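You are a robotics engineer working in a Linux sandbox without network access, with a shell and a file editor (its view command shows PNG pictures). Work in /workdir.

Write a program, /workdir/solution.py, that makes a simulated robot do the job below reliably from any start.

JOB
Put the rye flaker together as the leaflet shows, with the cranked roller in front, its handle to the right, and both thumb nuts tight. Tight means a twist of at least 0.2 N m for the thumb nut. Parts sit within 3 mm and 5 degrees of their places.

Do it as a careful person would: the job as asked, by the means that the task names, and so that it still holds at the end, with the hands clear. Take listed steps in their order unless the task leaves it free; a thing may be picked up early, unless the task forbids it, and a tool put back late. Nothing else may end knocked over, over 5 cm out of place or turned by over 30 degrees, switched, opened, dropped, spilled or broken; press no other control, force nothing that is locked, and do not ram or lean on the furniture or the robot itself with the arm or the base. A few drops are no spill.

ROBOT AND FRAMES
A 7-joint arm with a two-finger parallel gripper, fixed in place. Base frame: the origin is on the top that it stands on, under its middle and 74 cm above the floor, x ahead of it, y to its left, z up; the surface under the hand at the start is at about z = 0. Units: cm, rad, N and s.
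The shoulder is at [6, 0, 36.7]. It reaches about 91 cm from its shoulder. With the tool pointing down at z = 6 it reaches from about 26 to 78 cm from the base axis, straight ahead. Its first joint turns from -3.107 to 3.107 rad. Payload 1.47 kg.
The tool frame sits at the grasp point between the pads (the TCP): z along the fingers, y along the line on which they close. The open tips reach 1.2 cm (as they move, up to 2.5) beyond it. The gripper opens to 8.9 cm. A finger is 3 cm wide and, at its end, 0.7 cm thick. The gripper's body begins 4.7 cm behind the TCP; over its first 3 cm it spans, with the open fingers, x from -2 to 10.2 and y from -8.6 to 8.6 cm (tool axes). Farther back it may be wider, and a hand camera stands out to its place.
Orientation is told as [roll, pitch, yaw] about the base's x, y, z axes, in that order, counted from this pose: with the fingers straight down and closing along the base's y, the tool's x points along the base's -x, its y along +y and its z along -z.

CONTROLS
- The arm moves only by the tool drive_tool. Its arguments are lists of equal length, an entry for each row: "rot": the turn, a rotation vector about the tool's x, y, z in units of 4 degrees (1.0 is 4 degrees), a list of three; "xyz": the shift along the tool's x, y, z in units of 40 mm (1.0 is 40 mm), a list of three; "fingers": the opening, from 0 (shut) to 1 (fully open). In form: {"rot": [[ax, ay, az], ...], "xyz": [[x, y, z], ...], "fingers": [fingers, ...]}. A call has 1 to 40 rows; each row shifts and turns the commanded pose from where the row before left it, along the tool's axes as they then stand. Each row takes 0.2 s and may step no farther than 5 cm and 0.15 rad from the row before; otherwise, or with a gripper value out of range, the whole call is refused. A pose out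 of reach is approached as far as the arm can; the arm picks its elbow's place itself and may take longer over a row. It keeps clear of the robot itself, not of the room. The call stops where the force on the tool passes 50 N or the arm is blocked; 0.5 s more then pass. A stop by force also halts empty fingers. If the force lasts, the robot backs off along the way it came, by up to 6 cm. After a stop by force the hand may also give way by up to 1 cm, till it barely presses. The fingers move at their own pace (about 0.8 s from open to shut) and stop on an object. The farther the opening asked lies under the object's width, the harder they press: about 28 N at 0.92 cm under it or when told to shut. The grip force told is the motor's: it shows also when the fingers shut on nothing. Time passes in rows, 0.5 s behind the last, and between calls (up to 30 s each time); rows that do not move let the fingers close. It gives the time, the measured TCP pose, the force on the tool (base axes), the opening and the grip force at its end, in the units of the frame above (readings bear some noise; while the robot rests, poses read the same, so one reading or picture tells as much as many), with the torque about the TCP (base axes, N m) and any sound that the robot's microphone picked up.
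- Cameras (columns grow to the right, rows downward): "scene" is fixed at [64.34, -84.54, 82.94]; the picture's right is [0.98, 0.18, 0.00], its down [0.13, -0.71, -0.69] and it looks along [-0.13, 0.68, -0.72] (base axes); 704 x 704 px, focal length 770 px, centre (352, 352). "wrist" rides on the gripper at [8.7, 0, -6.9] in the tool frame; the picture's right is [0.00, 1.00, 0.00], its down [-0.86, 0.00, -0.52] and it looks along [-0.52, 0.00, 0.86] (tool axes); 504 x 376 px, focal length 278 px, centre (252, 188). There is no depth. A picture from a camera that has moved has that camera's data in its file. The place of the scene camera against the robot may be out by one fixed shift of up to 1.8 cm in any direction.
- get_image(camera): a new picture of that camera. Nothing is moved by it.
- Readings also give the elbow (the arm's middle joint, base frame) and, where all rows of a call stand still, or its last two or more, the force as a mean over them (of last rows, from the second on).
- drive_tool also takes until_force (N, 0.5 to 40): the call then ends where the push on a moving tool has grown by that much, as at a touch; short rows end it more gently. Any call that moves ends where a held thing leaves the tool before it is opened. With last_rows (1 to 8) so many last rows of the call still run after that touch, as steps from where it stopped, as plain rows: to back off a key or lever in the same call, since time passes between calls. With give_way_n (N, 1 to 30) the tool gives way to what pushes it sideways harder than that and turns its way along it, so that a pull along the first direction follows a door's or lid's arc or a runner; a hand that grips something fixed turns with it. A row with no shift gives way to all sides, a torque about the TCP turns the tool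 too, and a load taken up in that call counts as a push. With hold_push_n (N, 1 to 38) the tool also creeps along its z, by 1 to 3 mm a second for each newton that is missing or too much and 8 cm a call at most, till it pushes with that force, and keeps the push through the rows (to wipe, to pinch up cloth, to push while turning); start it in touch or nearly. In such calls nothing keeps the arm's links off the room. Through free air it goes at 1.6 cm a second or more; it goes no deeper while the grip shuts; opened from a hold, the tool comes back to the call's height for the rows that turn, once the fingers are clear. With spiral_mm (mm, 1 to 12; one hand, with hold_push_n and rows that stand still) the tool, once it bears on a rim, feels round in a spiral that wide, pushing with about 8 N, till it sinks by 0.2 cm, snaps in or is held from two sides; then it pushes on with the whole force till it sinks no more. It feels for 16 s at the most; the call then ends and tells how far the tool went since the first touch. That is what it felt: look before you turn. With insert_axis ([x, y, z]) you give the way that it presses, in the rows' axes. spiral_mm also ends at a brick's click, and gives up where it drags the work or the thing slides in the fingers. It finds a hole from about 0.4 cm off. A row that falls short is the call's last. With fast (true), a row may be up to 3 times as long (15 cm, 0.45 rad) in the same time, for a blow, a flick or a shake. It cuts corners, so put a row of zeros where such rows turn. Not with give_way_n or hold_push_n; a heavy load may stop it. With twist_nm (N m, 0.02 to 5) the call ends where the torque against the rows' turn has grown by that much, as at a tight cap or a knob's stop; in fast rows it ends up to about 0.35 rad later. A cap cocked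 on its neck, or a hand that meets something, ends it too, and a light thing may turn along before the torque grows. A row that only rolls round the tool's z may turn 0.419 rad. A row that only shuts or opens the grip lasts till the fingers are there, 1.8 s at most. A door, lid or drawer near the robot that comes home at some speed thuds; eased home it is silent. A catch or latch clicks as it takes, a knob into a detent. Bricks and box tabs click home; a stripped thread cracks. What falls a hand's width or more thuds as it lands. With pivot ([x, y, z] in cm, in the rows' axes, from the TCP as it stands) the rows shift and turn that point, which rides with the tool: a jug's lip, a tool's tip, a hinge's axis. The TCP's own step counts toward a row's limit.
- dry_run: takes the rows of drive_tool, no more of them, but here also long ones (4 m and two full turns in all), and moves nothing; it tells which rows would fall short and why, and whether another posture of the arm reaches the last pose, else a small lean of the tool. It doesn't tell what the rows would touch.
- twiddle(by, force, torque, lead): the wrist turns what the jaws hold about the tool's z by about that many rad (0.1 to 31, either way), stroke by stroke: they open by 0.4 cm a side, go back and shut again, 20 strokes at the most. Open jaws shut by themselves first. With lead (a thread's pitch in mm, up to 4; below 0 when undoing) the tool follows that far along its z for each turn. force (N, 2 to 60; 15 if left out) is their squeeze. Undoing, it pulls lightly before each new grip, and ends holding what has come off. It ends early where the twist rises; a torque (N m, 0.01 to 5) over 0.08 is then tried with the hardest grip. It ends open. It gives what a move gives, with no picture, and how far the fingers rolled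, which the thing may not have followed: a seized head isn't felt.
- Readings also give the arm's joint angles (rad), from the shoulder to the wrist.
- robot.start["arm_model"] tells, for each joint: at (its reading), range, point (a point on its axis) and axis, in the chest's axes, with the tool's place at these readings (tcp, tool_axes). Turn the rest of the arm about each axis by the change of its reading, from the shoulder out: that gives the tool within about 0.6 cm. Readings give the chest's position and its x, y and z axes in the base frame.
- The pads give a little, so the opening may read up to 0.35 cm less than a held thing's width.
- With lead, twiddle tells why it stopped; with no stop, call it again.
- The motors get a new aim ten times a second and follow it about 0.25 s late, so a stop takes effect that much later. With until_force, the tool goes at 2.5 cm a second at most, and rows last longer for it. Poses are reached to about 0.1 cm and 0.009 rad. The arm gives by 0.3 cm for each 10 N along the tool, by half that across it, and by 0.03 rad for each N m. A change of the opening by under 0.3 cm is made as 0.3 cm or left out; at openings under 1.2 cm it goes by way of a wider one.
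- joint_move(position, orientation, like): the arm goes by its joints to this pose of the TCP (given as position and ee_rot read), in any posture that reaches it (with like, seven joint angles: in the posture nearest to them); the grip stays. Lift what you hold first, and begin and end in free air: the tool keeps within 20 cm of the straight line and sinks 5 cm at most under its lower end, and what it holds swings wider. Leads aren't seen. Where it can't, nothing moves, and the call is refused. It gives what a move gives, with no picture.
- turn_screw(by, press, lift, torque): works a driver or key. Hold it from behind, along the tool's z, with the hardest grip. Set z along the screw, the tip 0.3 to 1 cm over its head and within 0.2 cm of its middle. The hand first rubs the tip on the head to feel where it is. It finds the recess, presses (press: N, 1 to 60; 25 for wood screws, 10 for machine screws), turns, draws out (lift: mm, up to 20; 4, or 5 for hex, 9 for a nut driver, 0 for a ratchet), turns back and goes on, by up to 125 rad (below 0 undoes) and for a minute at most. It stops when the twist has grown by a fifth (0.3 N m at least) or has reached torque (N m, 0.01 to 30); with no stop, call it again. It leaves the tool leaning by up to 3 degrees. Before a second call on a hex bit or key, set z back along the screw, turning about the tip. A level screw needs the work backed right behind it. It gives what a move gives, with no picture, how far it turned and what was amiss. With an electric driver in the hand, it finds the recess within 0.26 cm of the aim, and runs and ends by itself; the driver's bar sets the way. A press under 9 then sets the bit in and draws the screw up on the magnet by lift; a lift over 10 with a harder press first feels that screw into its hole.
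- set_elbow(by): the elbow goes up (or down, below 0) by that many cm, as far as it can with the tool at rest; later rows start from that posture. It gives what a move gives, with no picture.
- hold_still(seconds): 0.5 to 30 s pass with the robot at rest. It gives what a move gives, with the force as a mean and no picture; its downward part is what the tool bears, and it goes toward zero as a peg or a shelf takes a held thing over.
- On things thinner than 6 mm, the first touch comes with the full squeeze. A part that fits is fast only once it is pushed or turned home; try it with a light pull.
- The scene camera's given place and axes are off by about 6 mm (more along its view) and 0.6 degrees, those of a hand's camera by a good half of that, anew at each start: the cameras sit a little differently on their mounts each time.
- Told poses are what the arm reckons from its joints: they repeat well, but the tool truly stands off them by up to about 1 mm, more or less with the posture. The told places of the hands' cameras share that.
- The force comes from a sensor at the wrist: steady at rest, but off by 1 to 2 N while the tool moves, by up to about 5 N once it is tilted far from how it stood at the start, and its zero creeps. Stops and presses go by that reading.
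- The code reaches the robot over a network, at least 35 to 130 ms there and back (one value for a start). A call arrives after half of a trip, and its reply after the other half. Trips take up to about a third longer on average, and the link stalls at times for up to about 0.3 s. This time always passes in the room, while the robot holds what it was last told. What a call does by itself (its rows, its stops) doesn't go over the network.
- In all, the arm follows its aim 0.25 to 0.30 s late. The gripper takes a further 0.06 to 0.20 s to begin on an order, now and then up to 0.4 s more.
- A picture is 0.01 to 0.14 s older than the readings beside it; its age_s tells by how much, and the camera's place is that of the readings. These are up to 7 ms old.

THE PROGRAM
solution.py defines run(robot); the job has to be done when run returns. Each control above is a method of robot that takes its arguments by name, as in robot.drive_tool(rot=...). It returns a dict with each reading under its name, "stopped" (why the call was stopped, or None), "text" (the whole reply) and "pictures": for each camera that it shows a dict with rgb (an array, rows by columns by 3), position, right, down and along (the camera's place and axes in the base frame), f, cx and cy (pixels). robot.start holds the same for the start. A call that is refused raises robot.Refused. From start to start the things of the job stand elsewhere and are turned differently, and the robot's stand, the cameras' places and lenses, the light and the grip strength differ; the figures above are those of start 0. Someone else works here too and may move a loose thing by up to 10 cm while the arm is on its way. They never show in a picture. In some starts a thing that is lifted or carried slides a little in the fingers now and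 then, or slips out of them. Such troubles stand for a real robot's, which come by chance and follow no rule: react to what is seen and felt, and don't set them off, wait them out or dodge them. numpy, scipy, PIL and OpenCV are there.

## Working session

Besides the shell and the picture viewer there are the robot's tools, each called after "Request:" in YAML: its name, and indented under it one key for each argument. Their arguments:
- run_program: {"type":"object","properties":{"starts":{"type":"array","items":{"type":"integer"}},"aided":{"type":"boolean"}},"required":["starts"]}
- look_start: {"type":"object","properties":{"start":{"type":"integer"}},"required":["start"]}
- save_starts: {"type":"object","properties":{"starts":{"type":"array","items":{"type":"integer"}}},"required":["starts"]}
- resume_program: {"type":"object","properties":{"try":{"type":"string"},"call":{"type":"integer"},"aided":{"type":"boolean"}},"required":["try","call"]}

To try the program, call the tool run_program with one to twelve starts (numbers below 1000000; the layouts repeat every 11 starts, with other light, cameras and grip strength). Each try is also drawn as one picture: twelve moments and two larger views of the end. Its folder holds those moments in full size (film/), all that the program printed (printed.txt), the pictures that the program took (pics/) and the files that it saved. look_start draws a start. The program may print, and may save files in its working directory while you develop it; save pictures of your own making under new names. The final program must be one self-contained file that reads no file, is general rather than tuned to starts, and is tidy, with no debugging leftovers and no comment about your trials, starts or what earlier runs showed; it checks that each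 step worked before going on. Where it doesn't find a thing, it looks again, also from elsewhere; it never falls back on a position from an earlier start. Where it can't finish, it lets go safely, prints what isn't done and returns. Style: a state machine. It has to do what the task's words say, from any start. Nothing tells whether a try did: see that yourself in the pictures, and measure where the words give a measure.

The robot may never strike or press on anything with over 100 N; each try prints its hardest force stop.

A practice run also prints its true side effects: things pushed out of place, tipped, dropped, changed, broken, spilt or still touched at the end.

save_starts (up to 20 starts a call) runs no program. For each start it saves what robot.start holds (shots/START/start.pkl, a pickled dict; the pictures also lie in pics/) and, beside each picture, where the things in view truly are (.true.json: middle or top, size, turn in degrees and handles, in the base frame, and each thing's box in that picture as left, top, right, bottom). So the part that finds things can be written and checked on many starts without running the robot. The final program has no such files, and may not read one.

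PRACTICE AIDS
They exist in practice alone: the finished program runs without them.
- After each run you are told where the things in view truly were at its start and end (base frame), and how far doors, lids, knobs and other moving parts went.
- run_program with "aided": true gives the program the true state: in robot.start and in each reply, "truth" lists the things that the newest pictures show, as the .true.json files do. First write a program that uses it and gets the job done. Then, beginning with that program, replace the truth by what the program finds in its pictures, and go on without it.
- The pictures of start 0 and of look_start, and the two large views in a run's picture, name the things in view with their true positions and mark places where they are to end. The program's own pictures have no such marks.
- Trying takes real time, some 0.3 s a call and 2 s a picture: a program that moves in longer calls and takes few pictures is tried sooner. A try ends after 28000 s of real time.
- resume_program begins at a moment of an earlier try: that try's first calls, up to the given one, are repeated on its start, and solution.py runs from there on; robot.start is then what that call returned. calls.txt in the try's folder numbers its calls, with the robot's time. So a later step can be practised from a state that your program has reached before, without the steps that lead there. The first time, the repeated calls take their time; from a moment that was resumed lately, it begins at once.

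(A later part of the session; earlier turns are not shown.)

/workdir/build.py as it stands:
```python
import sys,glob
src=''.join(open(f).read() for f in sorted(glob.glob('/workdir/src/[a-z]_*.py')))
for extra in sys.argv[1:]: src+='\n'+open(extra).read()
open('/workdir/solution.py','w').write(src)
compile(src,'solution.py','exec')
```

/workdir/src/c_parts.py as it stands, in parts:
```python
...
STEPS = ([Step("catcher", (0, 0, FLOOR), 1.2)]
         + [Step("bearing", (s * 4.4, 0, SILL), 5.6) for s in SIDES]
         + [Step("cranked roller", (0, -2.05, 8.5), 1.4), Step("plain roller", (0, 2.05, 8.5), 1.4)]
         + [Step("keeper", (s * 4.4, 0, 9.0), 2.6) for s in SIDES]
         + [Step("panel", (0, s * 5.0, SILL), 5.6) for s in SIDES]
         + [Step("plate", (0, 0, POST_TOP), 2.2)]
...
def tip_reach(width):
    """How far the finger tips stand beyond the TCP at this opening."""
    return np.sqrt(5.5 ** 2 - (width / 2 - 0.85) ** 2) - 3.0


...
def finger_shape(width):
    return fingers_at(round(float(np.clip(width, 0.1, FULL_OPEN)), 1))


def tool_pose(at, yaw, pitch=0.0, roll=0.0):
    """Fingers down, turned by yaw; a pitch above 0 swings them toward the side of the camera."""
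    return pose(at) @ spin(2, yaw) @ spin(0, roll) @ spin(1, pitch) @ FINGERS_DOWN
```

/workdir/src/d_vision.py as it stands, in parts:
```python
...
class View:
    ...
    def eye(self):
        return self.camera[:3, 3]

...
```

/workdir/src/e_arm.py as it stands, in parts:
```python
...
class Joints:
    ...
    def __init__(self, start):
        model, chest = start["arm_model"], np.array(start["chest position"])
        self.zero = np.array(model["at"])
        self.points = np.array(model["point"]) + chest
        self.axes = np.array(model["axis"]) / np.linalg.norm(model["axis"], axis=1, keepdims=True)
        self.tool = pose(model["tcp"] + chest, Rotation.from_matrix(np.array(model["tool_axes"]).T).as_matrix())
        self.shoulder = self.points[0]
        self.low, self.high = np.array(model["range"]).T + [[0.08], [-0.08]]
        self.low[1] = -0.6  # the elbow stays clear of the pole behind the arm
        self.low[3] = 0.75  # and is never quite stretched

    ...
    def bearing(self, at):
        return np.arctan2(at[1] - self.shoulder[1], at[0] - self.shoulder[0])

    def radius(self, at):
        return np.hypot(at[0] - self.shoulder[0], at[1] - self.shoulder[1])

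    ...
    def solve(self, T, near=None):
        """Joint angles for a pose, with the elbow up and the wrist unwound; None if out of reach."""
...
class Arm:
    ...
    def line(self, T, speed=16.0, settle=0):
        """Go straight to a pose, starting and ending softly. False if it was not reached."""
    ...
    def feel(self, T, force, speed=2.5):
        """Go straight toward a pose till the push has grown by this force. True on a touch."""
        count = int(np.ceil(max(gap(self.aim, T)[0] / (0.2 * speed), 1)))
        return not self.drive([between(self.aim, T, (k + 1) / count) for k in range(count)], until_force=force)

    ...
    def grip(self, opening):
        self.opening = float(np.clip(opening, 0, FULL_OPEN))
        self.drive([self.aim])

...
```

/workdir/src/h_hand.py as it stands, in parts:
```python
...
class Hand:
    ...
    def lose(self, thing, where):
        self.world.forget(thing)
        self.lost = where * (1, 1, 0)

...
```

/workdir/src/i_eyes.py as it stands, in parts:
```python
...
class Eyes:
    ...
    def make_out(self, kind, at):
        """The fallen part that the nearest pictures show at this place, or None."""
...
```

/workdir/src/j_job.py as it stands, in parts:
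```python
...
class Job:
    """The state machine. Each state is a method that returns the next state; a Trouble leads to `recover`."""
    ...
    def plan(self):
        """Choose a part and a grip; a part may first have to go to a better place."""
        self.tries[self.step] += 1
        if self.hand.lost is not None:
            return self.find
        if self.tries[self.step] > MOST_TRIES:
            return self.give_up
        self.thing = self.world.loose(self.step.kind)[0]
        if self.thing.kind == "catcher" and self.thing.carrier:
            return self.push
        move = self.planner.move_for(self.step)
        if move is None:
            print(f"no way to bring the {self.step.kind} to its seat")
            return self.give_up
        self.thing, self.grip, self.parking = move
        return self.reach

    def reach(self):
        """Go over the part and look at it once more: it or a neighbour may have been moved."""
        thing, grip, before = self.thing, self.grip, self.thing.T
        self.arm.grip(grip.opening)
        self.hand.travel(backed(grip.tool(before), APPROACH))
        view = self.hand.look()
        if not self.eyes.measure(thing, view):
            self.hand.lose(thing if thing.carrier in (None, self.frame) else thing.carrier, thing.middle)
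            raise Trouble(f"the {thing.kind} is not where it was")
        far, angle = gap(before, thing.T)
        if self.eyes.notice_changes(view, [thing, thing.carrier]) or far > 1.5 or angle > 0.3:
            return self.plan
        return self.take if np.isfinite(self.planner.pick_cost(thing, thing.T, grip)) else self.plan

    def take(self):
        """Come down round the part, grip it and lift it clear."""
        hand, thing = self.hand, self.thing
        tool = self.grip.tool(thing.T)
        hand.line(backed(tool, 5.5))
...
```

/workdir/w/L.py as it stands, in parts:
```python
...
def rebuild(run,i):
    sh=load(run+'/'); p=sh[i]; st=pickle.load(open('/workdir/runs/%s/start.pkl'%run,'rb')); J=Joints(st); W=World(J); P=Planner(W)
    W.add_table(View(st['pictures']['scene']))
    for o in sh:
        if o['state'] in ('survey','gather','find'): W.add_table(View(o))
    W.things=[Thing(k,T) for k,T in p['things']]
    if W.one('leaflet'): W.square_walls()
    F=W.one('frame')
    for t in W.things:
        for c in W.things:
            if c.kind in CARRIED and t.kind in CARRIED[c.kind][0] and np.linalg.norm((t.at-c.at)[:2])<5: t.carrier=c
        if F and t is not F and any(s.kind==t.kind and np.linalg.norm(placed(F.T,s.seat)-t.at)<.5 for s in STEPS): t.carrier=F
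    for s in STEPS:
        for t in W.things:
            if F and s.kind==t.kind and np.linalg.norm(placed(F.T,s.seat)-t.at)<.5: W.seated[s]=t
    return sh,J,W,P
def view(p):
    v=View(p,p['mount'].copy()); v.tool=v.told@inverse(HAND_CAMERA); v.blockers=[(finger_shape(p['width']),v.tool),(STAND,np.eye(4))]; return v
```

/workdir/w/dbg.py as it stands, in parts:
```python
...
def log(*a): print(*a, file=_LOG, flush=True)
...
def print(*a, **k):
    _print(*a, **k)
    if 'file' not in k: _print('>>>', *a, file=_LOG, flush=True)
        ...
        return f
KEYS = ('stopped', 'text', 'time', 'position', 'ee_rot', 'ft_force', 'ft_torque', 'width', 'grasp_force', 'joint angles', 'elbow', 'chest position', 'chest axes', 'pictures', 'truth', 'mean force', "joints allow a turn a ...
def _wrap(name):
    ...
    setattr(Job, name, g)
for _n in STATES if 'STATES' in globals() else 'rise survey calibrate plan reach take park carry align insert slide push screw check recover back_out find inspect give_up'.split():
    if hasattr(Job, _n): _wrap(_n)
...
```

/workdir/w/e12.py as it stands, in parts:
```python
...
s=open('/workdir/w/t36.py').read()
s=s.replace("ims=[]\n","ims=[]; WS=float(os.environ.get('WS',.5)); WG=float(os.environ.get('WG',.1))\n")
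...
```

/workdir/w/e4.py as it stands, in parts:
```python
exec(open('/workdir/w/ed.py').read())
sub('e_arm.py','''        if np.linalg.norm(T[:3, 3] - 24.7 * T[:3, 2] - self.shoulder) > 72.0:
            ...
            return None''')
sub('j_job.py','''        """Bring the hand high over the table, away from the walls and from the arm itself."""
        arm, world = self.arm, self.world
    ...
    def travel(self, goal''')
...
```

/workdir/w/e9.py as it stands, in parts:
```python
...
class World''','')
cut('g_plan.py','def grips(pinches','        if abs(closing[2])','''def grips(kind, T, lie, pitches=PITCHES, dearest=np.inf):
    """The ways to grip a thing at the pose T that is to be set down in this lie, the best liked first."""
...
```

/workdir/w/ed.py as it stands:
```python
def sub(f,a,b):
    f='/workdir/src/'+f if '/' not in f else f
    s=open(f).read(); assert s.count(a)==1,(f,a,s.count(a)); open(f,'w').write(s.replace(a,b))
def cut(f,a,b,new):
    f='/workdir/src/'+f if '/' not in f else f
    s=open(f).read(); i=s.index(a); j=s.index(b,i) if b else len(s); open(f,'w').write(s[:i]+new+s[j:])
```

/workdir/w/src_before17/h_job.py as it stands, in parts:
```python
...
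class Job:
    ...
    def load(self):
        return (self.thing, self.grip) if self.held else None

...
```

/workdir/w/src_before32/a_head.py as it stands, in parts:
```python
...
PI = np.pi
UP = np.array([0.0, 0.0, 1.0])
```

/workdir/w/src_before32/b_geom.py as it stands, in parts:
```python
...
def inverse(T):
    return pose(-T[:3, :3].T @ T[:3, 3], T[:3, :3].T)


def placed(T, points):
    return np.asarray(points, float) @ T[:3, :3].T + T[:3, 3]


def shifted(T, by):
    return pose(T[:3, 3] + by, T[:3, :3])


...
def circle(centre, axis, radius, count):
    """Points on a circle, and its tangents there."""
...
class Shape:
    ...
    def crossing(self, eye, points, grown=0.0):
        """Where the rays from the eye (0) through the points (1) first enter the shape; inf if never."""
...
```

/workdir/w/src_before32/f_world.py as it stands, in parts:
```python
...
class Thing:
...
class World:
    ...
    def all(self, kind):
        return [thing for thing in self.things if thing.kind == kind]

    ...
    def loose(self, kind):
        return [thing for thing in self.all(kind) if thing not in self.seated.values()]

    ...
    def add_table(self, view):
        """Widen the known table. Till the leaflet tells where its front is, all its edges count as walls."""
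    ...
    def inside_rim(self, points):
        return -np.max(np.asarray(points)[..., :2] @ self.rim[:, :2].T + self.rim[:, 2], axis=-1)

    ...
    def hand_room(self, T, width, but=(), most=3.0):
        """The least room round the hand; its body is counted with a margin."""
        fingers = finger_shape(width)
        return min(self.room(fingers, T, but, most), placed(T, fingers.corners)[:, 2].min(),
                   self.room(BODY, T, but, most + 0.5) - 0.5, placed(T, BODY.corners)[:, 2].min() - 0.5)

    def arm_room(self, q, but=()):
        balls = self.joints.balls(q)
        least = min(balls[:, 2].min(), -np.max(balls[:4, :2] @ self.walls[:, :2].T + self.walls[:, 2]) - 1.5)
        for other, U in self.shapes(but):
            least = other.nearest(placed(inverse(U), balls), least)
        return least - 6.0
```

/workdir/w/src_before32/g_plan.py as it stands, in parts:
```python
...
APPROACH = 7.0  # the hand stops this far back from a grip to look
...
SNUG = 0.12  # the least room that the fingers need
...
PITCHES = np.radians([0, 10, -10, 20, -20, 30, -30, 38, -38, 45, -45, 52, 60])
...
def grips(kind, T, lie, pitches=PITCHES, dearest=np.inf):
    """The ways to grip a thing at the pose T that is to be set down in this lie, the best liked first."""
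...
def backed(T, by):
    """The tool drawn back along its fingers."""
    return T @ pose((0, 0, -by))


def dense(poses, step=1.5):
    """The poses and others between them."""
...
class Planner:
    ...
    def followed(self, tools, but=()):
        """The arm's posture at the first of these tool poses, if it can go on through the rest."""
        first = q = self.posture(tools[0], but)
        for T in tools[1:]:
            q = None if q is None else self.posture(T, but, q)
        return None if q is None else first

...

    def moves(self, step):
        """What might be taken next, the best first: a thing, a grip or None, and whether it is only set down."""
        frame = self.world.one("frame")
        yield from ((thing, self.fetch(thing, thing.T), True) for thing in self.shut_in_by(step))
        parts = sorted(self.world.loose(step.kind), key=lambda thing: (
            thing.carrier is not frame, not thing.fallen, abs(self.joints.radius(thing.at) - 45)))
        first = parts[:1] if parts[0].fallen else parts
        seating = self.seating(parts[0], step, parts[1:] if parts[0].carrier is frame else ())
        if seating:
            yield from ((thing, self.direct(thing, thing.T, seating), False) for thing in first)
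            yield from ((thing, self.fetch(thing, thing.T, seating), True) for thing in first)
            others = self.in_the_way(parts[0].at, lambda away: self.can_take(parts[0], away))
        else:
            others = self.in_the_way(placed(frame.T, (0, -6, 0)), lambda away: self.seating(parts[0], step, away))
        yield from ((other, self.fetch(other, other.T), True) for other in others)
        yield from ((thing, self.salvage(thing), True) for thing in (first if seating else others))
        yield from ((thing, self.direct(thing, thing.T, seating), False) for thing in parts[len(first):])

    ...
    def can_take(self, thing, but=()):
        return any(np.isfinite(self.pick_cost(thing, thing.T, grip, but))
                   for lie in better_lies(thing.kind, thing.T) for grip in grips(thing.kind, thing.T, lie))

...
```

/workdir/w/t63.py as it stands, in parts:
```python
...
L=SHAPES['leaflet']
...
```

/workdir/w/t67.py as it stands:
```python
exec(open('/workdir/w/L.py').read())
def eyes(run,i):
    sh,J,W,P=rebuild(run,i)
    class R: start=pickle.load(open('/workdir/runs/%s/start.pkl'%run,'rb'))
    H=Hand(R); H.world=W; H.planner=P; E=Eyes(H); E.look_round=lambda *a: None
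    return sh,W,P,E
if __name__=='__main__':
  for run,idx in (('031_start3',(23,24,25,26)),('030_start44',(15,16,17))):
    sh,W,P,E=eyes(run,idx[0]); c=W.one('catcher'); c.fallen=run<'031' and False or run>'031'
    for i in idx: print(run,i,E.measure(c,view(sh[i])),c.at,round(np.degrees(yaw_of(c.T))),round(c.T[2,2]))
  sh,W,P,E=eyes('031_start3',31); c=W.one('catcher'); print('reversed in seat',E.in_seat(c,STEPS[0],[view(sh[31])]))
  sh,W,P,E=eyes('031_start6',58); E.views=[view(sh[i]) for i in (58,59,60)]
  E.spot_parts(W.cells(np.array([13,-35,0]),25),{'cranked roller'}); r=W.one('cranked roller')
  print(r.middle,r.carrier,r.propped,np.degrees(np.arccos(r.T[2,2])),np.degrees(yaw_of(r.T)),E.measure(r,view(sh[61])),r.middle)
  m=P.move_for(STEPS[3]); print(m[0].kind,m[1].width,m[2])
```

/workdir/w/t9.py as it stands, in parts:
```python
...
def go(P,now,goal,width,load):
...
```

View /workdir/w/a.png

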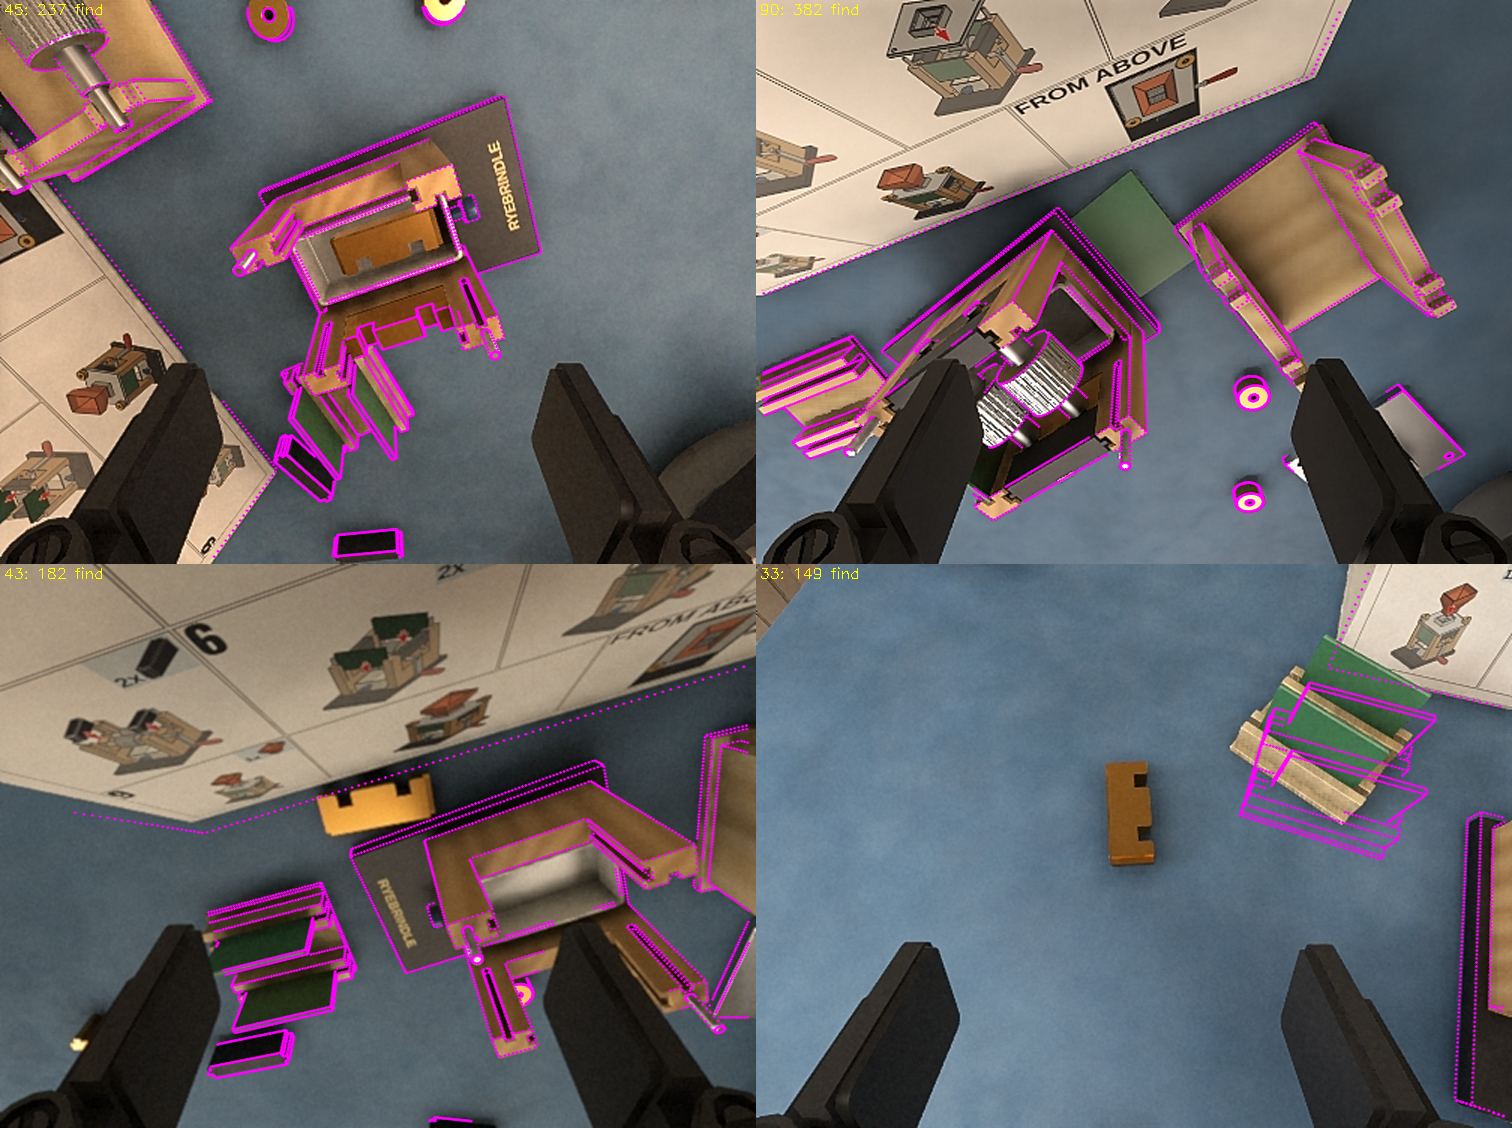

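```bash
cd /workdir && cat > w/e5.py <<'E'
exec(open('/workdir/w/ed.py').read())
sub('g_plan.py','''    def moves(self, step):''','''    def outlets(self, thing):
        """Straight shifts along the table that bring a thing nearer or more into the open, the best first."""
        def merit(by):
            T = shifted(thing.T, by)
            room = self.world.room(thing.shape, T, [thing], 6.0)
            return room, room - 0.5 * max(abs(self.joints.radius(T[:3, 3]) - 48) - 18, 0) - 0.05 * np.linalg.norm(by)

        (first_room, first), found = merit(np.zeros(3)), []
        for way in circle(np.zeros(3), UP, 1.0, 24)[0]:
            for far in range(1, 13):
                room, gain = merit(far * way)
                if room < min(first_room, 0.0) - 0.4 or self.world.inside_rim(thing.middle + far * way) < 8:
                    break
                found += [(gain, far * way)] if far % 3 == 0 and gain > first + 0.3 else []
        return [by for _, by in sorted(found, key=lambda outlet: -outlet[0])]

    def dragging(self, thing):
        """Tool poses that put the shut fingers on a thing, draw it to a better place and leave it; or None."""
        def fits(tools):
            clear = all(self.world.hand_room(T, 0.0, [thing], 0.3) > SNUG for T in dense(tools))
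            return clear and self.followed(tools, [thing]) is not None

        shape, starts = thing.shape, []
        sky = placed(inverse(thing.T), 1000 * UP)
        tops = placed(thing.T, sky + shape.crossing(sky, shape.filling)[:, None] * (shape.filling - sky))
        tops = sorted(tops, key=lambda top: np.linalg.norm((top - thing.middle)[:2]))[:45:8]
        for top, pitch, yaw in itertools.product(tops, PITCHES, np.arange(0, 2 * PI, PI / 12)):
            tool = tool_pose((0, 0, 0), yaw, pitch)
            tool = shifted(tool, top - placed(tool, (-1.55 * np.sign(tool[2, 0].round(2)), 0, tip_reach(0.0))))
            if len(starts) < 30 and fits([tool]) and fits([tool, backed(tool, APPROACH)]):
                starts.append(tool)
        for by, tool in itertools.product(self.outlets(thing)[:20], starts):
            end = shifted(tool, by)
            if fits([end, tool]) and fits([end, backed(end, APPROACH)]):
                return tool, by
        return None

    def moves(self, step):''')
sub('g_plan.py','''"""Tool poses that put the shut fingers on a thing, draw it to a better place and leave it; or None."""''','''"""A tool pose with the shut fingers on a thing, and a shift that draws it to a better place; or None."""''')
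sub('j_job.py','''        if move is None:
            print(f"no way to bring the {self.step.kind} to its seat")
            return self.give_up
        self.thing, self.grip, self.parking = move
        return self.reach
''','''        if move is None:
            return self.drag
        self.thing, self.grip, self.parking = move
        return self.reach

    def drag(self):
        """Draw a part that can't be gripped where it lies into the open, under the shut fingers."""
        arm, hand = self.arm, self.hand
        thing = self.thing = max(self.world.loose(self.step.kind), key=lambda part: part.fallen)
        way = None if thing.carrier else self.planner.dragging(thing)
        if way is None:
            print(f"no way to bring the {thing.kind} to its seat")
            return self.give_up
        tool, by = way
        self.tries[self.step] += 3
        self.fallen.add(thing.kind)
        arm.grip(0.0)
        hand.travel(backed(tool, APPROACH))
        if not hand.feel(backed(tool, 1.5), 5.0, 2.5) and hand.feel(backed(tool, -0.5), 6.0, 1.0):
            hand.feel(shifted(arm.aim, by), 20.0, 2.5)
        hand.lose(thing, arm.tool[:3, 3])
        hand.line(backed(arm.aim, APPROACH), speed=10.0)
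        return self.plan
''')
E
python3 w/e5.py; sed -i 's/plan reach take/plan drag reach take/' w/dbg.py; cat > w/t69.py <<'E'
exec(open('/workdir/w/t67.py').read().split("if __name__")[0])
for run,kind,at,a,b in (('031_start2','panel',(52.7,-12,.2),87,92),('031_start5','bearing',(41.9,-48.7,.8),40,45),('031_start7','bearing',(83.9,-32.6,.8),30,35),('031_start0','bearing',(48.2,-13.8,2.6),42,47)):
    sh,W,P,E=eyes(run,a); E.views=[view(sh[i]) for i in range(a,b)]
    f='/workdir/w/stuck_%s.pkl'%run
    if not os.path.exists(f): t=E.make_out(kind,np.array(at)); pickle.dump((t.T,t.propped),open(f,'wb'))
    T,pr=pickle.load(open(f,'rb')); t=Thing(kind,T); t.fallen=True; t.propped=pr; W.things.append(t); W.unknown=8.5
    for k in range(3):
        t0=time.time(); O=P.outlets(t); w=P.dragging(t)
        print(run,kind,'room %.1f'%W.room(t.shape,t.T,[t]),len(O),O[:2],w and (w[0][:3,3],round(np.degrees(np.arccos(min(1,-w[0][2,2])))),w[1]),'%.0fs'%(time.time()-t0))
        if not w: break
        t.T=shifted(t.T,w[1]); ok=P.can_take(t); print('   can take',ok)
        if ok: break
E
python3 w/t69.py
```

```text
031_start2 panel room -0.1 0 [] None 3s
031_start5 bearing room -0.2 0 [] None 1s
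031_start7 bearing room 3.0 21 [array([-7.31,  9.52,  0.  ]), array([-9.52,  7.31,  0.  ])] None 2s
031_start0 bearing room -0.1 0 [] None 4s
```

```bash
cd /workdir && cat > w/t70.py <<'E'
exec(open('/workdir/w/t67.py').read().split("if __name__")[0])
run='031_start7'; sh,W,P,E=eyes(run,30); T,pr=pickle.load(open('/workdir/w/stuck_%s.pkl'%run,'rb')); t=Thing('bearing',T); W.things.append(t); J=W.joints
top=t.middle+0.8*UP; print(J.radius(top))
for pitch in np.radians([20,30,38,45,52,60,68]):
  for d in (0,.26,-.26):
    tool=tool_pose((0,0,0),J.bearing(top)+PI+d,pitch); tool=shifted(tool, top - placed(tool, (-1.55 * np.sign(tool[2, 0].round(2)), 0, tip_reach(0.0))))
    q=J.solve(tool); w=tool[:3,3]-24.7*tool[:3,2]
    print(round(np.degrees(pitch)),d,'wrist %.1f'%np.linalg.norm(w-J.shoulder),q,q is not None and W.arm_room(q,[t]),'%.2f'%W.hand_room(tool,0.,[t]), placed(tool,finger_shape(0).corners)[:,2].min())
E
python3 w/t70.py
```

```text
84.37316522694739
20 0 wrist 77.1 None False 1.58 1.5843492776095194
20 0.26 wrist 77.4 None False 1.58 1.5843492776095194
20 -0.26 wrist 77.4 None False 1.58 1.5843492776095194
30 0 wrist 73.0 None False 1.58 1.5849081103460447
30 0.26 wrist 73.4 None False 1.58 1.5849081103460447
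30 -0.26 wrist 73.4 None False 1.58 1.5849081103460447
38 0 wrist 70.1 None False 1.07 1.5854999223110195
38 0.26 wrist 70.7 None False 1.59 1.5854999223110195
38 -0.26 wrist 70.7 None False 1.59 1.5854999223110195
45 0 wrist 67.9 None False 1.07 1.5861136524089332
45 0.26 wrist 68.7 None False 0.75 1.5861136524089332
45 -0.26 wrist 68.7 None False 1.59 1.5861136524089332
52 0 wrist 66.2 [-0.4   1.55  0.    0.79  0.   -0.11  0.  ] -3.0300141846383752 1.04 1.5868073480933456
52 0.26 wrist 67.1 [-0.62  1.59  0.54  0.77  0.07  0.01 -0.78] -2.9516968772042524 0.01 1.5868073480933456
52 -0.26 wrist 67.1 [-0.18  1.59 -0.54  0.77 -0.07  0.01  0.78] -2.364408136290976 1.59 1.5868073480933456
60 0 wrist 64.9 [-0.4   1.62  0.    0.77  0.   -0.3  -0.  ] -2.5358664378976883 1.11 1.5876847454133163
60 0.26 wrist 65.9 [-0.74  1.71  0.85  0.82 -0.17 -0.14 -0.89] -3.49858367102215 -0.61 1.5876847454133163
60 -0.26 wrist 65.9 [-0.06  1.71 -0.85  0.82  0.17 -0.14  0.89] -2.0859594869903937 1.59 1.5876847454133163
68 0 wrist 64.2 None False 0.68 1.5886359682692333
68 0.26 wrist 65.3 [-0.82  1.9   1.23  0.81 -0.43 -0.19 -1.08] -3.9449579528025733 -0.61 1.5886359682692333
68 -0.26 wrist 65.3 [ 0.02  1.9  -1.23  0.81  0.43 -0.19  1.08] -2.2896445746004517 1.36 1.5886359682692333
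```

```bash
cd /workdir && cat w/t55.py; python3 - <<'E'
exec(open('/workdir/w/ed.py').read())
sub('g_plan.py','circle(np.zeros(3), UP, 1.0, 24)[0]:\n            for far','circle(np.zeros(3), UP, 1.0, 60)[0]:\n            for far')
E
python3 w/t69.py
```

```text
exec(open('/workdir/w/t9.py').read())
# fuzzed drops: a part lies anyhow near its way, often against a neighbour
_L={}
def dropped(seed):
    rng=np.random.default_rng(seed); s=seed%11
    if s not in _L: _L[s]=layout(s)[1]
    W=copy.copy(_L[s]); W.seated={}; W.things=[Thing(t.kind,t.T.copy()) for t in _L[s].things]; J=W.joints; F=W.one('frame')
    for t in W.things:
        if 'roller' in t.kind: t.carrier=W.one('rest')
        if t.kind=='panel': t.carrier=W.one('holder')
    k=rng.integers(len(STEPS)); step=STEPS[k]
    for st in STEPS[:k]:
        t=W.loose(st.kind)[0]; t.T=F.T@pose(st.seat); t.carrier=F; W.seated[st]=t
    t=W.loose(step.kind)[0]; home=t.middle; t.carrier=None; t.fallen=True; L=lies(t.kind)
    while True:
        at=home+(F.at-home)*(rng.random() if rng.random()<.4 else 0)+rng.normal(0,9 if t.kind=='nut' else 4,3)
        lie=L[rng.integers(len(L))]; t.T=upright(at[0],at[1],rng.uniform(0,6.3))@lie
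        if W.room(t.shape,t.T,[t])>0.02 and W.inside_rim(t.middle)>3: break
    if rng.random()<.5:
        a=rng.uniform(0,6.3); d=np.array([np.cos(a),np.sin(a),0])*.2
        for _ in range(40):
            if W.room(t.shape,shifted(t.T,d),[t])<0.02 or W.inside_rim(t.middle+d)<3: break
            t.T=shifted(t.T,d)
    return J,W,Planner(W),F,step,t
if sys.argv[0].endswith('t55.py'):
  for s in (range(*map(int,sys.argv[1].split(':'))) if ':' in sys.argv[1] else map(int,sys.argv[1:])):
    J,W,P,F,step,t=dropped(s); print('\n',s,'up %.1f r %d room %.1f'%(t.T[2,2],J.radius(t.middle),W.room(t.shape,t.T,[t])),end=' '); now=tool_pose(F.at+30*UP,J.bearing(F.at)+PI)
    do(P,W,F,step,now)
031_start2 panel room -0.1 0 [] None 4s
031_start5 bearing room -0.2 3 [array([8.69, 2.33, 0.  ]), array([11.85,  1.88,  0.  ])] (array([ 41.89, -48.2 ,   4.04]), 0, array([8.69, 2.33, 0.  ])) 2s
   can take True
031_start7 bearing room 3.0 55 [array([-8.49,  8.49,  0.  ]), array([-7.55,  9.33,  0.  ])] None 2s
031_start0 bearing room -0.1 0 [] None 4s
```

```bash
cd /workdir && cat w/t9.py
```

```text
exec(open('/workdir/w/L.py').read())
def layout(s):
    sh=load('007_start%d/'%s); tr=truths(sh); J=Joints(start(s)); W=World(J); P=Planner(W)
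    for p in sh:
        if p['tag']!='scene0': W.add_table(View(p))
    W.things=[Thing(k,T) for k,T in tr]; W.square_walls(); F=W.one('frame'); W.unknown=8.5
    for t in W.things:
        if 'roller' in t.kind: t.carrier=W.one('rest')
        if t.kind=='panel': t.carrier=W.one('holder')
    return J,W,P,F
def go(P,now,goal,width,load):
    q=P.joints.solve(now)
    if q is None: q=P.joints.solve(now,P.joints.solve(shifted(now,-3*UP)))
    if q is None: print('NOQ',end=' '); return goal
    r=P.route(now,q,goal,width,load)
    if r is None:
        J=P.joints; b=(J.bearing(goal[:3,3])+J.bearing(now[:3,3]))/2; M=tool_pose(J.shoulder+placed(spin(2,b),(44,0,0)),b+PI)
        r1=P.route(now,q,M,width,load); r2=P.route(M,J.solve(M),goal,width,load)
        print('detour' if r1 and r2 else 'NOROUTE[%s %s lifts %d %d]'%(bool(r1),bool(r2),len(P.lifts(now,q,width,load)),len(P.lifts(goal,J.solve(goal),width,load))),end=' ')
    elif len(r[0])>2 or len(r[2])>2: print('bend%d,%d'%(len(r[0]),len(r[2])),end=' ')
    return goal
def do(P,W,F,step,now):
    t0=time.time()
    for rep in range(7):
        r=P.move_for(step)
        if not r: break
        t,g,park=r; go(P,now,backed(g.tool(t.T),APPROACH),g.opening,None); now=shifted(g.tool(t.T),LIFT*UP); t.carrier=None
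        if not park: break
        print('(park %s p%.0f w%.1f)'%(t.kind[:4],np.degrees(np.arccos(min(1,-now[2,2]))),g.width),end=' ')
        T,c=P.parking(t,t.T,g,P.seating(t,step) if t.kind==step.kind else ()); go(P,now,g.tool(shifted(T,5*UP)),g.width,(t,g)); t.T,t.carrier=T,c; now=shifted(g.tool(T),7*UP)
    if r and not r[2]:
        c,path=P.way_in(t,P.ways_in(t,step),g); go(P,now,g.tool(F.T@path[0]),g.width,(t,g)); now=shifted(g.tool(F.T@path[-1]),7*UP)
        print('%s p%.0f w%.1f %s%.0fs |'%(step.kind[:4],np.degrees(np.arccos(min(1,-now[2,2]))),g.width,'y%.1f,%.1f '%(path[1][1,3],path[2][1,3]) if step.kind=='catcher' else '',time.time()-t0),end=' ',flush=True)
    else: t=W.loose(step.kind)[0]; print('%s FAIL %.0fs |'%(step.kind,time.time()-t0),end=' ',flush=True)
    t.T=F.T@pose(step.seat); t.carrier=F; W.seated[step]=t
    return now
if sys.argv[0].endswith('t9.py'):
  for s in map(int,sys.argv[1:]):
    J,W,P,F=layout(s); print('\n',s,end=' '); now=tool_pose(F.at+30*UP,J.bearing(F.at)+PI)
    for step in STEPS: now=do(P,W,F,step,now)
```

```bash
cd /workdir && python3 - <<'E'
exec(open('/workdir/w/ed.py').read())
sub('/workdir/w/t9.py','''        if not r: break
''','''        if not r:
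            t=max(W.loose(step.kind),key=lambda p:p.fallen); w=None if t.carrier else P.dragging(t)
            if not w: break
            print('(DRAG %s)'%w[1][:2],end=' '); go(P,now,backed(w[0],APPROACH),0.0,None); now=backed(shifted(w[0],w[1]),APPROACH); t.T=shifted(t.T,w[1]); continue
''')
E
(python3 w/t55.py 21 34 41 > w/o1.txt 2>&1 &  python3 w/t55.py 84 101 124 > w/o2.txt 2>&1; wait); cat w/o1.txt w/o2.txt
```

```text
 21 up 0.2 r 15 room 0.1 (DRAG [  1.88 -11.85]) cran p0 w3.0 13s | 
 34 up 1.0 r 88 room 3.0 catcher FAIL 9s | 
 41 up 0.0 r 85 room 3.0 panel FAIL 6s | 
 84 up 0.0 r 90 room 3.0 panel FAIL 10s | 
 101 up 1.0 r 43 room 0.0 (DRAG [-4.66  3.78]) plai p0 w3.0 14s | 
 124 up -1.0 r 7 room 0.0 (DRAG [ 1.88 11.85]) (DRAG [ 4.3 11.2]) bend4,2 (park nut p52 w2.6) (park nut p30 w2.6) nut p0 w2.6 28s | 
```

```bash
cd /workdir && cat > w/mkresume.py <<'E'
exec(open('/workdir/w/L.py').read())
import base64,zlib
run,i=sys.argv[1],int(sys.argv[2]); lost=[float(x) for x in sys.argv[3].split(',')]; fallen=sys.argv[4:]
sh,J,W,P=rebuild(run,i); st=pickle.load(open('/workdir/runs/%s/start.pkl'%run,'rb'))
D=dict(table=W.table.tolist(),things=[(t.kind,t.T.tolist(),W.things.index(t.carrier) if t.carrier else None) for t in W.things],
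       seated=[(STEPS.index(s),W.things.index(t)) for s,t in W.seated.items()],mount=sh[i]['mount'].tolist(),
       model={k:np.array(v).tolist() for k,v in st['arm_model'].items() if not isinstance(v,str)},chest=list(map(float,st['chest position'])),lost=lost,fallen=fallen)
blob=base64.b64encode(zlib.compress(json.dumps(D).encode())).decode()
open('/workdir/w/resume.py','w').write('''
import base64,zlib,json
_D=json.loads(zlib.decompress(base64.b64decode(%r)))
def _rise(self):
    W=self.world; D=_D
    class V:
        def table_points(s): return np.array(D['table'])
    W.things=[Thing(k,np.array(T)) for k,T,_ in D['things']]
    for t,(_,_,c) in zip(W.things,D['things']): t.carrier=None if c is None else W.things[c]
    W.seated={STEPS[s]:W.things[t] for s,t in D['seated']}; W.add_table(V()); self.hand.mount[:]=D['mount']
    self.hand.lost=np.array(D['lost']+[0.]); self.fallen=set(D['fallen']); _H0.append(len(W.seated))
    self.step=next(s for s in STEPS if s not in W.seated); self.thing=W.things[0]; self.grip=grips('nut',np.eye(4),np.eye(4))[0]
    return self.find
Job.rise=_rise; _H0=[]
_ch=Job.choose
def _choose(self): return None if len(self.world.seated)>_H0[0] else _ch(self)
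Job.choose=_choose
_run=run
def run(robot):
    s=dict(robot.start); s['arm_model']=_D['model']; s['chest position']=_D['chest']
    class R:
        start=s; Refused=robot.Refused
        def __getattr__(_,n): return getattr(robot,n)
    _run(R())
'''%blob)
print('call',sh[i]['n'])
E
python3 w/mkresume.py 031_start5 44 41,-47 bearing && python3 build.py w/dbg.py w/resume.py
```

```text
call 185
```

Request:
resume_program:
  try: "031_start5"
  call: 185
  aided: true

```text
start 5: the program ran to its end; ended at 511 s after 121 calls; force stops 0; side effects: none; picture: runs/034_start5/film.png
truly, at the start (base frame, cm): flaker frame middle [34.9, -40.6, 6.9], turned 97.0 degrees; enamel catcher middle [65.9, -51.8, 1.7], turned 65.0 degrees; bronze bearing middle [66.7, -22.0, 1.5], turned -123.0 degrees; black keeper middle [59.9, -27.8, 1.3], turned 90.0 degrees; green panel middle [52.7, -35.9, 3.3], turned -179.0 degrees; bronze bearing middle [72.9, -31.6, 1.5], turned -6.0 degrees; black keeper middle [42.4, -9.3, 1.3], turned 65.0 degrees; green panel middle [52.9, -41.4, 3.3], turned -179.0 degrees; cranked roller middle [10.5, -37.2, 5.4], turned 179.0 degrees; plain roller middle [13.4, -44.9, 7.8], turned 179.0 degrees; top plate middle [9.7, -23.8, 1.1], turned -105.0 degrees; thumb nut middle [29.6, -26.9, 0.8], turned -2.0 degrees; thumb nut middle [34.5, -28.7, 0.8], turned 173.0 degrees; panel holder middle [52.8, -38.6, 1.1], turned -179.0 degrees
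truly, at the end (base frame, cm): flaker frame middle [34.9, -40.5, 6.9], turned 97.0 degrees; enamel catcher middle [33.7, -40.7, 3.1], turned 97.0 degrees; bronze bearing middle [33.2, -45.2, 7.5], turned 96.0 degrees; black keeper middle [59.9, -27.8, 1.3], turned 90.0 degrees; green panel middle [52.7, -35.9, 3.3], turned -179.0 degrees; bronze bearing middle [72.9, -31.6, 1.5], turned -6.0 degrees; black keeper middle [42.4, -9.3, 1.3], turned 65.0 degrees; green panel middle [52.9, -41.4, 3.3], turned -179.0 degrees; cranked roller middle [10.5, -37.2, 5.4], turned 179.0 degrees; plain roller middle [13.4, -44.9, 7.8], turned 179.0 degrees; top plate middle [9.7, -23.8, 1.1], turned -105.0 degrees; copper hopper middle [0.0, -46.0, 3.6], turned -81.0 degrees; thumb nut middle [29.6, -26.9, 0.8], turned -2.0 degrees; thumb nut middle [34.5, -28.7, 0.8], turned 173.0 degrees; leaflet middle [34.5, -61.0, 13.3], turned -178.0 degrees; roller rest middle [13.4, -41.0, 4.0], turned 179.0 degrees
trouble: the bearing has left the fingers
```

```bash
cd /workdir && grep -vE "^ +fit|joint" runs/034_start5/log.txt | awk '/== drag/{f=1} f' | head -60 | cut -c1-170; grep -E "^==|>>>" runs/034_start5/log.txt | tr '\n' ';' | sed 's/bearing//g'
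```

```text
== find  leaflet;== plan  leaflet;== reach  ;== take  ;== park  ;== plan  ;== reach  ;== take  ;>>> trouble: the  has left the fingers;== recover  ;== plan  ;== find  ;== plan  ;== reach  ;== take  ;== park  ;== plan  ;== reach  ;== take  ;== carry  ;== align  ;== insert  ;== check  ;
```

```bash
cd /workdir && cat > w/force.py <<'E'

_mv=Planner.move_for; _n=[1]
def move_for(self,step):
    if _n[0]: _n[0]-=1; return None
    return _mv(self,step)
Planner.move_for=move_for
_dr=Planner.dragging
def dragging(self,t):
    w=_dr(self,t); log('!! drag from',t.middle,w and w[1]); return w
Planner.dragging=dragging
_fd=Job.find
def find(self):
    r=_fd(self); log('!! known',[(t.kind,t.middle) for t in self.world.things if t.fallen]); return r
Job.find=find
E
python3 build.py w/dbg.py w/resume.py w/force.py
```

```text
(no output)
```

Request:
resume_program:
  try: "031_start5"
  call: 185

```text
start 5: the program ran to its end; ended at 518 s after 116 calls; force stops 0; side effects: none; picture: runs/035_start5/film.png
truly, at the start (base frame, cm): flaker frame middle [34.9, -40.6, 6.9], turned 97.0 degrees; enamel catcher middle [65.9, -51.8, 1.7], turned 65.0 degrees; bronze bearing middle [66.7, -22.0, 1.5], turned -123.0 degrees; black keeper middle [59.9, -27.8, 1.3], turned 90.0 degrees; green panel middle [52.7, -35.9, 3.3], turned -179.0 degrees; bronze bearing middle [72.9, -31.6, 1.5], turned -6.0 degrees; black keeper middle [42.4, -9.3, 1.3], turned 65.0 degrees; green panel middle [52.9, -41.4, 3.3], turned -179.0 degrees; cranked roller middle [10.5, -37.2, 5.4], turned 179.0 degrees; plain roller middle [13.4, -44.9, 7.8], turned 179.0 degrees; top plate middle [9.7, -23.8, 1.1], turned -105.0 degrees; thumb nut middle [29.6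, -26.9, 0.8], turned -2.0 degrees; thumb nut middle [34.5, -28.7, 0.8], turned 173.0 degrees; panel holder middle [52.8, -38.6, 1.1], turned -179.0 degrees
truly, at the end (base frame, cm): flaker frame middle [34.9, -40.5, 6.9], turned 97.0 degrees; enamel catcher middle [33.7, -40.7, 3.1], turned 97.0 degrees; bronze bearing middle [33.2, -45.2, 7.5], turned 97.0 degrees; black keeper middle [59.9, -27.8, 1.3], turned 90.0 degrees; green panel middle [52.7, -35.9, 3.3], turned -179.0 degrees; bronze bearing middle [72.9, -31.6, 1.5], turned -6.0 degrees; black keeper middle [42.4, -9.3, 1.3], turned 65.0 degrees; green panel middle [52.9, -41.4, 3.3], turned -179.0 degrees; cranked roller middle [10.5, -37.2, 5.4], turned 179.0 degrees; plain roller middle [13.4, -44.9, 7.8], turned 179.0 degrees; top plate middle [9.7, -23.8, 1.1], turned -105.0 degrees; copper hopper middle [0.0, -46.0, 3.6], turned -81.0 degrees; thumb nut middle [29.6, -26.9, 0.8], turned -2.0 degrees; thumb nut middle [34.5, -28.7, 0.8], turned 173.0 degrees; leaflet middle [34.5, -61.0, 13.3], turned -178.0 degrees; roller rest middle [13.4, -41.0, 4.0], turned 179.0 degrees
```

```bash
cd /workdir && d=$(ls -d runs/03[5-9]_start5 | tail -1); grep -vE "^ +fit" $d/log.txt | awk '/== drag/{f=1} f' | head -14 | cut -c1-190; grep -E "^!!" $d/log.txt; grep -E "^==|>>>" $d/log.txt | tr '\n' ';' | sed 's/bearing//g'
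```

```text
== drag bearing bearing
!! drag from [ 41.84 -48.69   0.81] [8.69 2.33 0.  ]
16 drive 1  t 354.5 [ 44.09 -48.82  21.44] F [0.2 0.  0.8] w 0.0 18.8 q   
17 joint 0  t 357.4 [ 41.89 -48.25  17.99] F [0.3 0.1 0.9] w 0.0 18.7 q [-1.   0.6  0.   1.6 -0.   0.9 -2.8]  
18 drive 5  t 359.1 [ 41.85 -48.16  11.04] F [0.3 0.  0.9] w 0.0 18.9 q   
19 drive 11 {'until_force': 5.0} t 361.9 [ 41.89 -48.23   5.53] F [0.2 0.1 1. ] w 0.0 18.7 q   
20 drive 10 {'until_force': 6.0} t 364.6 [ 41.89 -48.2    4.04] F [0.1 0.3 1.4] w 0.0 19.0 q  stopped in row 10: the force on the tool changed by as much as was asked; the commanded po 
21 drive 19 {'until_force': 20.0} t 369.0 [ 50.57 -45.83   3.99] F [0.1 0.1 0.9] w 0.0 18.7 q   
22 drive 6  t 370.8 [ 50.54 -45.86  11.08] F [0.3 0.1 0.8] w 0.0 19.0 q   
== plan bearing bearing
    grip tilt 90 w 2.6 cost 0.00 park False at [ 41.95 -47.2    0.81]
== find bearing bearing
23 drive 1  t 372.6 [ 50.53 -45.87  11.03] F [0.3 0.1 0.9] w 8.88 0.1 q   
24 drive 1  t 373.5 [ 50.49 -45.85  12.95] F [0.2 0.2 0.8] w 8.88 0.0 q   
!! known [('bearing', array([ 41.84, -48.69,   0.81]))]
!! drag from [ 41.84 -48.69   0.81] [8.69 2.33 0.  ]
!! known [('bearing', array([ 41.91, -48.74,   0.81]))]
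== find  leaflet;== plan  leaflet;== drag  ;== plan  ;== find  ;== plan  ;== reach  ;== take  ;== park  ;== plan  ;== reach  ;== take  ;== park  ;== plan  ;== reach  ;== take  ;== carry  ;== align  ;== insert  ;== check  ;
```

```bash
cd /workdir && python3 - <<'E'
exec(open('/workdir/w/ed.py').read())
sub('j_job.py','''hand.feel(backed(tool, -0.5), 6.0, 1.0):
            hand.feel(''','''hand.feel(backed(tool, -0.5), 4.0, 1.0):
            hand.line(shifted(arm.aim, -0.25 * UP))
            hand.feel(''')
E
python3 build.py w/dbg.py w/resume.py w/force.py
```

```text
(no output)
```

Request:
resume_program:
  try: "031_start5"
  call: 185

```text
start 5: the program ran to its end; ended at 508 s after 112 calls; force stops 0; side effects: none; picture: runs/036_start5/film.png
truly, at the start (base frame, cm): flaker frame middle [34.9, -40.6, 6.9], turned 97.0 degrees; enamel catcher middle [65.9, -51.8, 1.7], turned 65.0 degrees; bronze bearing middle [66.7, -22.0, 1.5], turned -123.0 degrees; black keeper middle [59.9, -27.8, 1.3], turned 90.0 degrees; green panel middle [52.7, -35.9, 3.3], turned -179.0 degrees; bronze bearing middle [72.9, -31.6, 1.5], turned -6.0 degrees; black keeper middle [42.4, -9.3, 1.3], turned 65.0 degrees; green panel middle [52.9, -41.4, 3.3], turned -179.0 degrees; cranked roller middle [10.5, -37.2, 5.4], turned 179.0 degrees; plain roller middle [13.4, -44.9, 7.8], turned 179.0 degrees; top plate middle [9.7, -23.8, 1.1], turned -105.0 degrees; thumb nut middle [29.6, -26.9, 0.8], turned -2.0 degrees; thumb nut middle [34.5, -28.7, 0.8], turned 173.0 degrees; panel holder middle [52.8, -38.6, 1.1], turned -179.0 degrees
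truly, at the end (base frame, cm): flaker frame middle [34.9, -40.5, 6.9], turned 97.0 degrees; enamel catcher middle [33.7, -40.7, 3.1], turned 97.0 degrees; bronze bearing middle [33.1, -45.2, 7.5], turned 97.0 degrees; black keeper middle [59.9, -27.8, 1.3], turned 90.0 degrees; green panel middle [52.7, -35.9, 3.3], turned -179.0 degrees; bronze bearing middle [72.9, -31.6, 1.5], turned -6.0 degrees; black keeper middle [42.4, -9.3, 1.3], turned 65.0 degrees; green panel middle [52.9, -41.4, 3.3], turned -179.0 degrees; cranked roller middle [10.5, -37.2, 5.4], turned 179.0 degrees; plain roller middle [13.4, -44.9, 7.8], turned 179.0 degrees; top plate middle [9.7, -23.8, 1.1], turned -105.0 degrees; copper hopper middle [0.0, -46.0, 3.6], turned -81.0 degrees; thumb nut middle [29.6, -26.9, 0.8], turned -2.0 degrees; thumb nut middle [34.5, -28.7, 0.8], turned 173.0 degrees; leaflet middle [34.5, -61.0, 13.3], turned -178.0 degrees; roller rest middle [13.4, -41.0, 4.0], turned 179.0 degrees
```

```bash
cd /workdir && d=$(ls -d runs/03[5-9]_start5 | tail -1); grep -vE "^ +fit" $d/log.txt | awk '/== drag/{f=1} f' | head -11 | cut -c1-120; grep -E "^!!" $d/log.txt; grep -E "^==|>>>" $d/log.txt | tr '\n' ';' | sed 's/bearing//g'
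```

```text
== drag bearing bearing
!! drag from [ 41.85 -48.7    0.8 ] [8.69 2.33 0.  ]
16 drive 1  t 353.9 [ 44.08 -48.83  21.48] F [0.1 0.3 0.8] w 0.0 18.4 q   
17 joint 0  t 356.8 [ 41.86 -48.19  18.06] F [0.1 0.3 0.8] w 0.0 18.5 q [-1.   0.6  0.   1.6 -0.   0.9 -2.8]  
18 drive 5  t 358.4 [ 41.87 -48.19  11.03] F [0.3 0.1 0.8] w 0.0 18.6 q   
19 drive 11 {'until_force': 5.0} t 361.2 [ 41.93 -48.15   5.6 ] F [0.6 0.3 1. ] w 0.0 18.4 q   
20 drive 10 {'until_force': 4.0} t 363.9 [ 41.93 -48.2    4.02] F [0.3 0.1 1.5] w 0.0 18.9 q  stopped in row 10: the for
21 drive 1  t 364.7 [ 41.93 -48.2    4.02] F [-0.9  2.   5.1] w 0.0 18.7 q   
22 drive 19 {'until_force': 20.0} t 369.1 [ 50.47 -46.02   4.03] F [-1.9 -0.4  4.4] w 0.0 18.3 q   
23 drive 6  t 370.9 [ 50.49 -45.86  10.82] F [0.3 0.2 0.8] w 0.0 19.0 q   
== plan bearing bearing
!! known [('bearing', array([ 41.85, -48.7 ,   0.8 ]))]
!! drag from [ 41.85 -48.7    0.8 ] [8.69 2.33 0.  ]
!! known [('bearing', array([ 50.32, -46.56,   0.8 ]))]
== find  leaflet;== plan  leaflet;== drag  ;== plan  ;== find  ;== plan  ;== reach  ;== take  ;== park  ;== plan  ;== reach  ;== take  ;== park  ;== plan  ;== reach  ;== take  ;== carry  ;== align  ;== insert  ;== check  ;
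```

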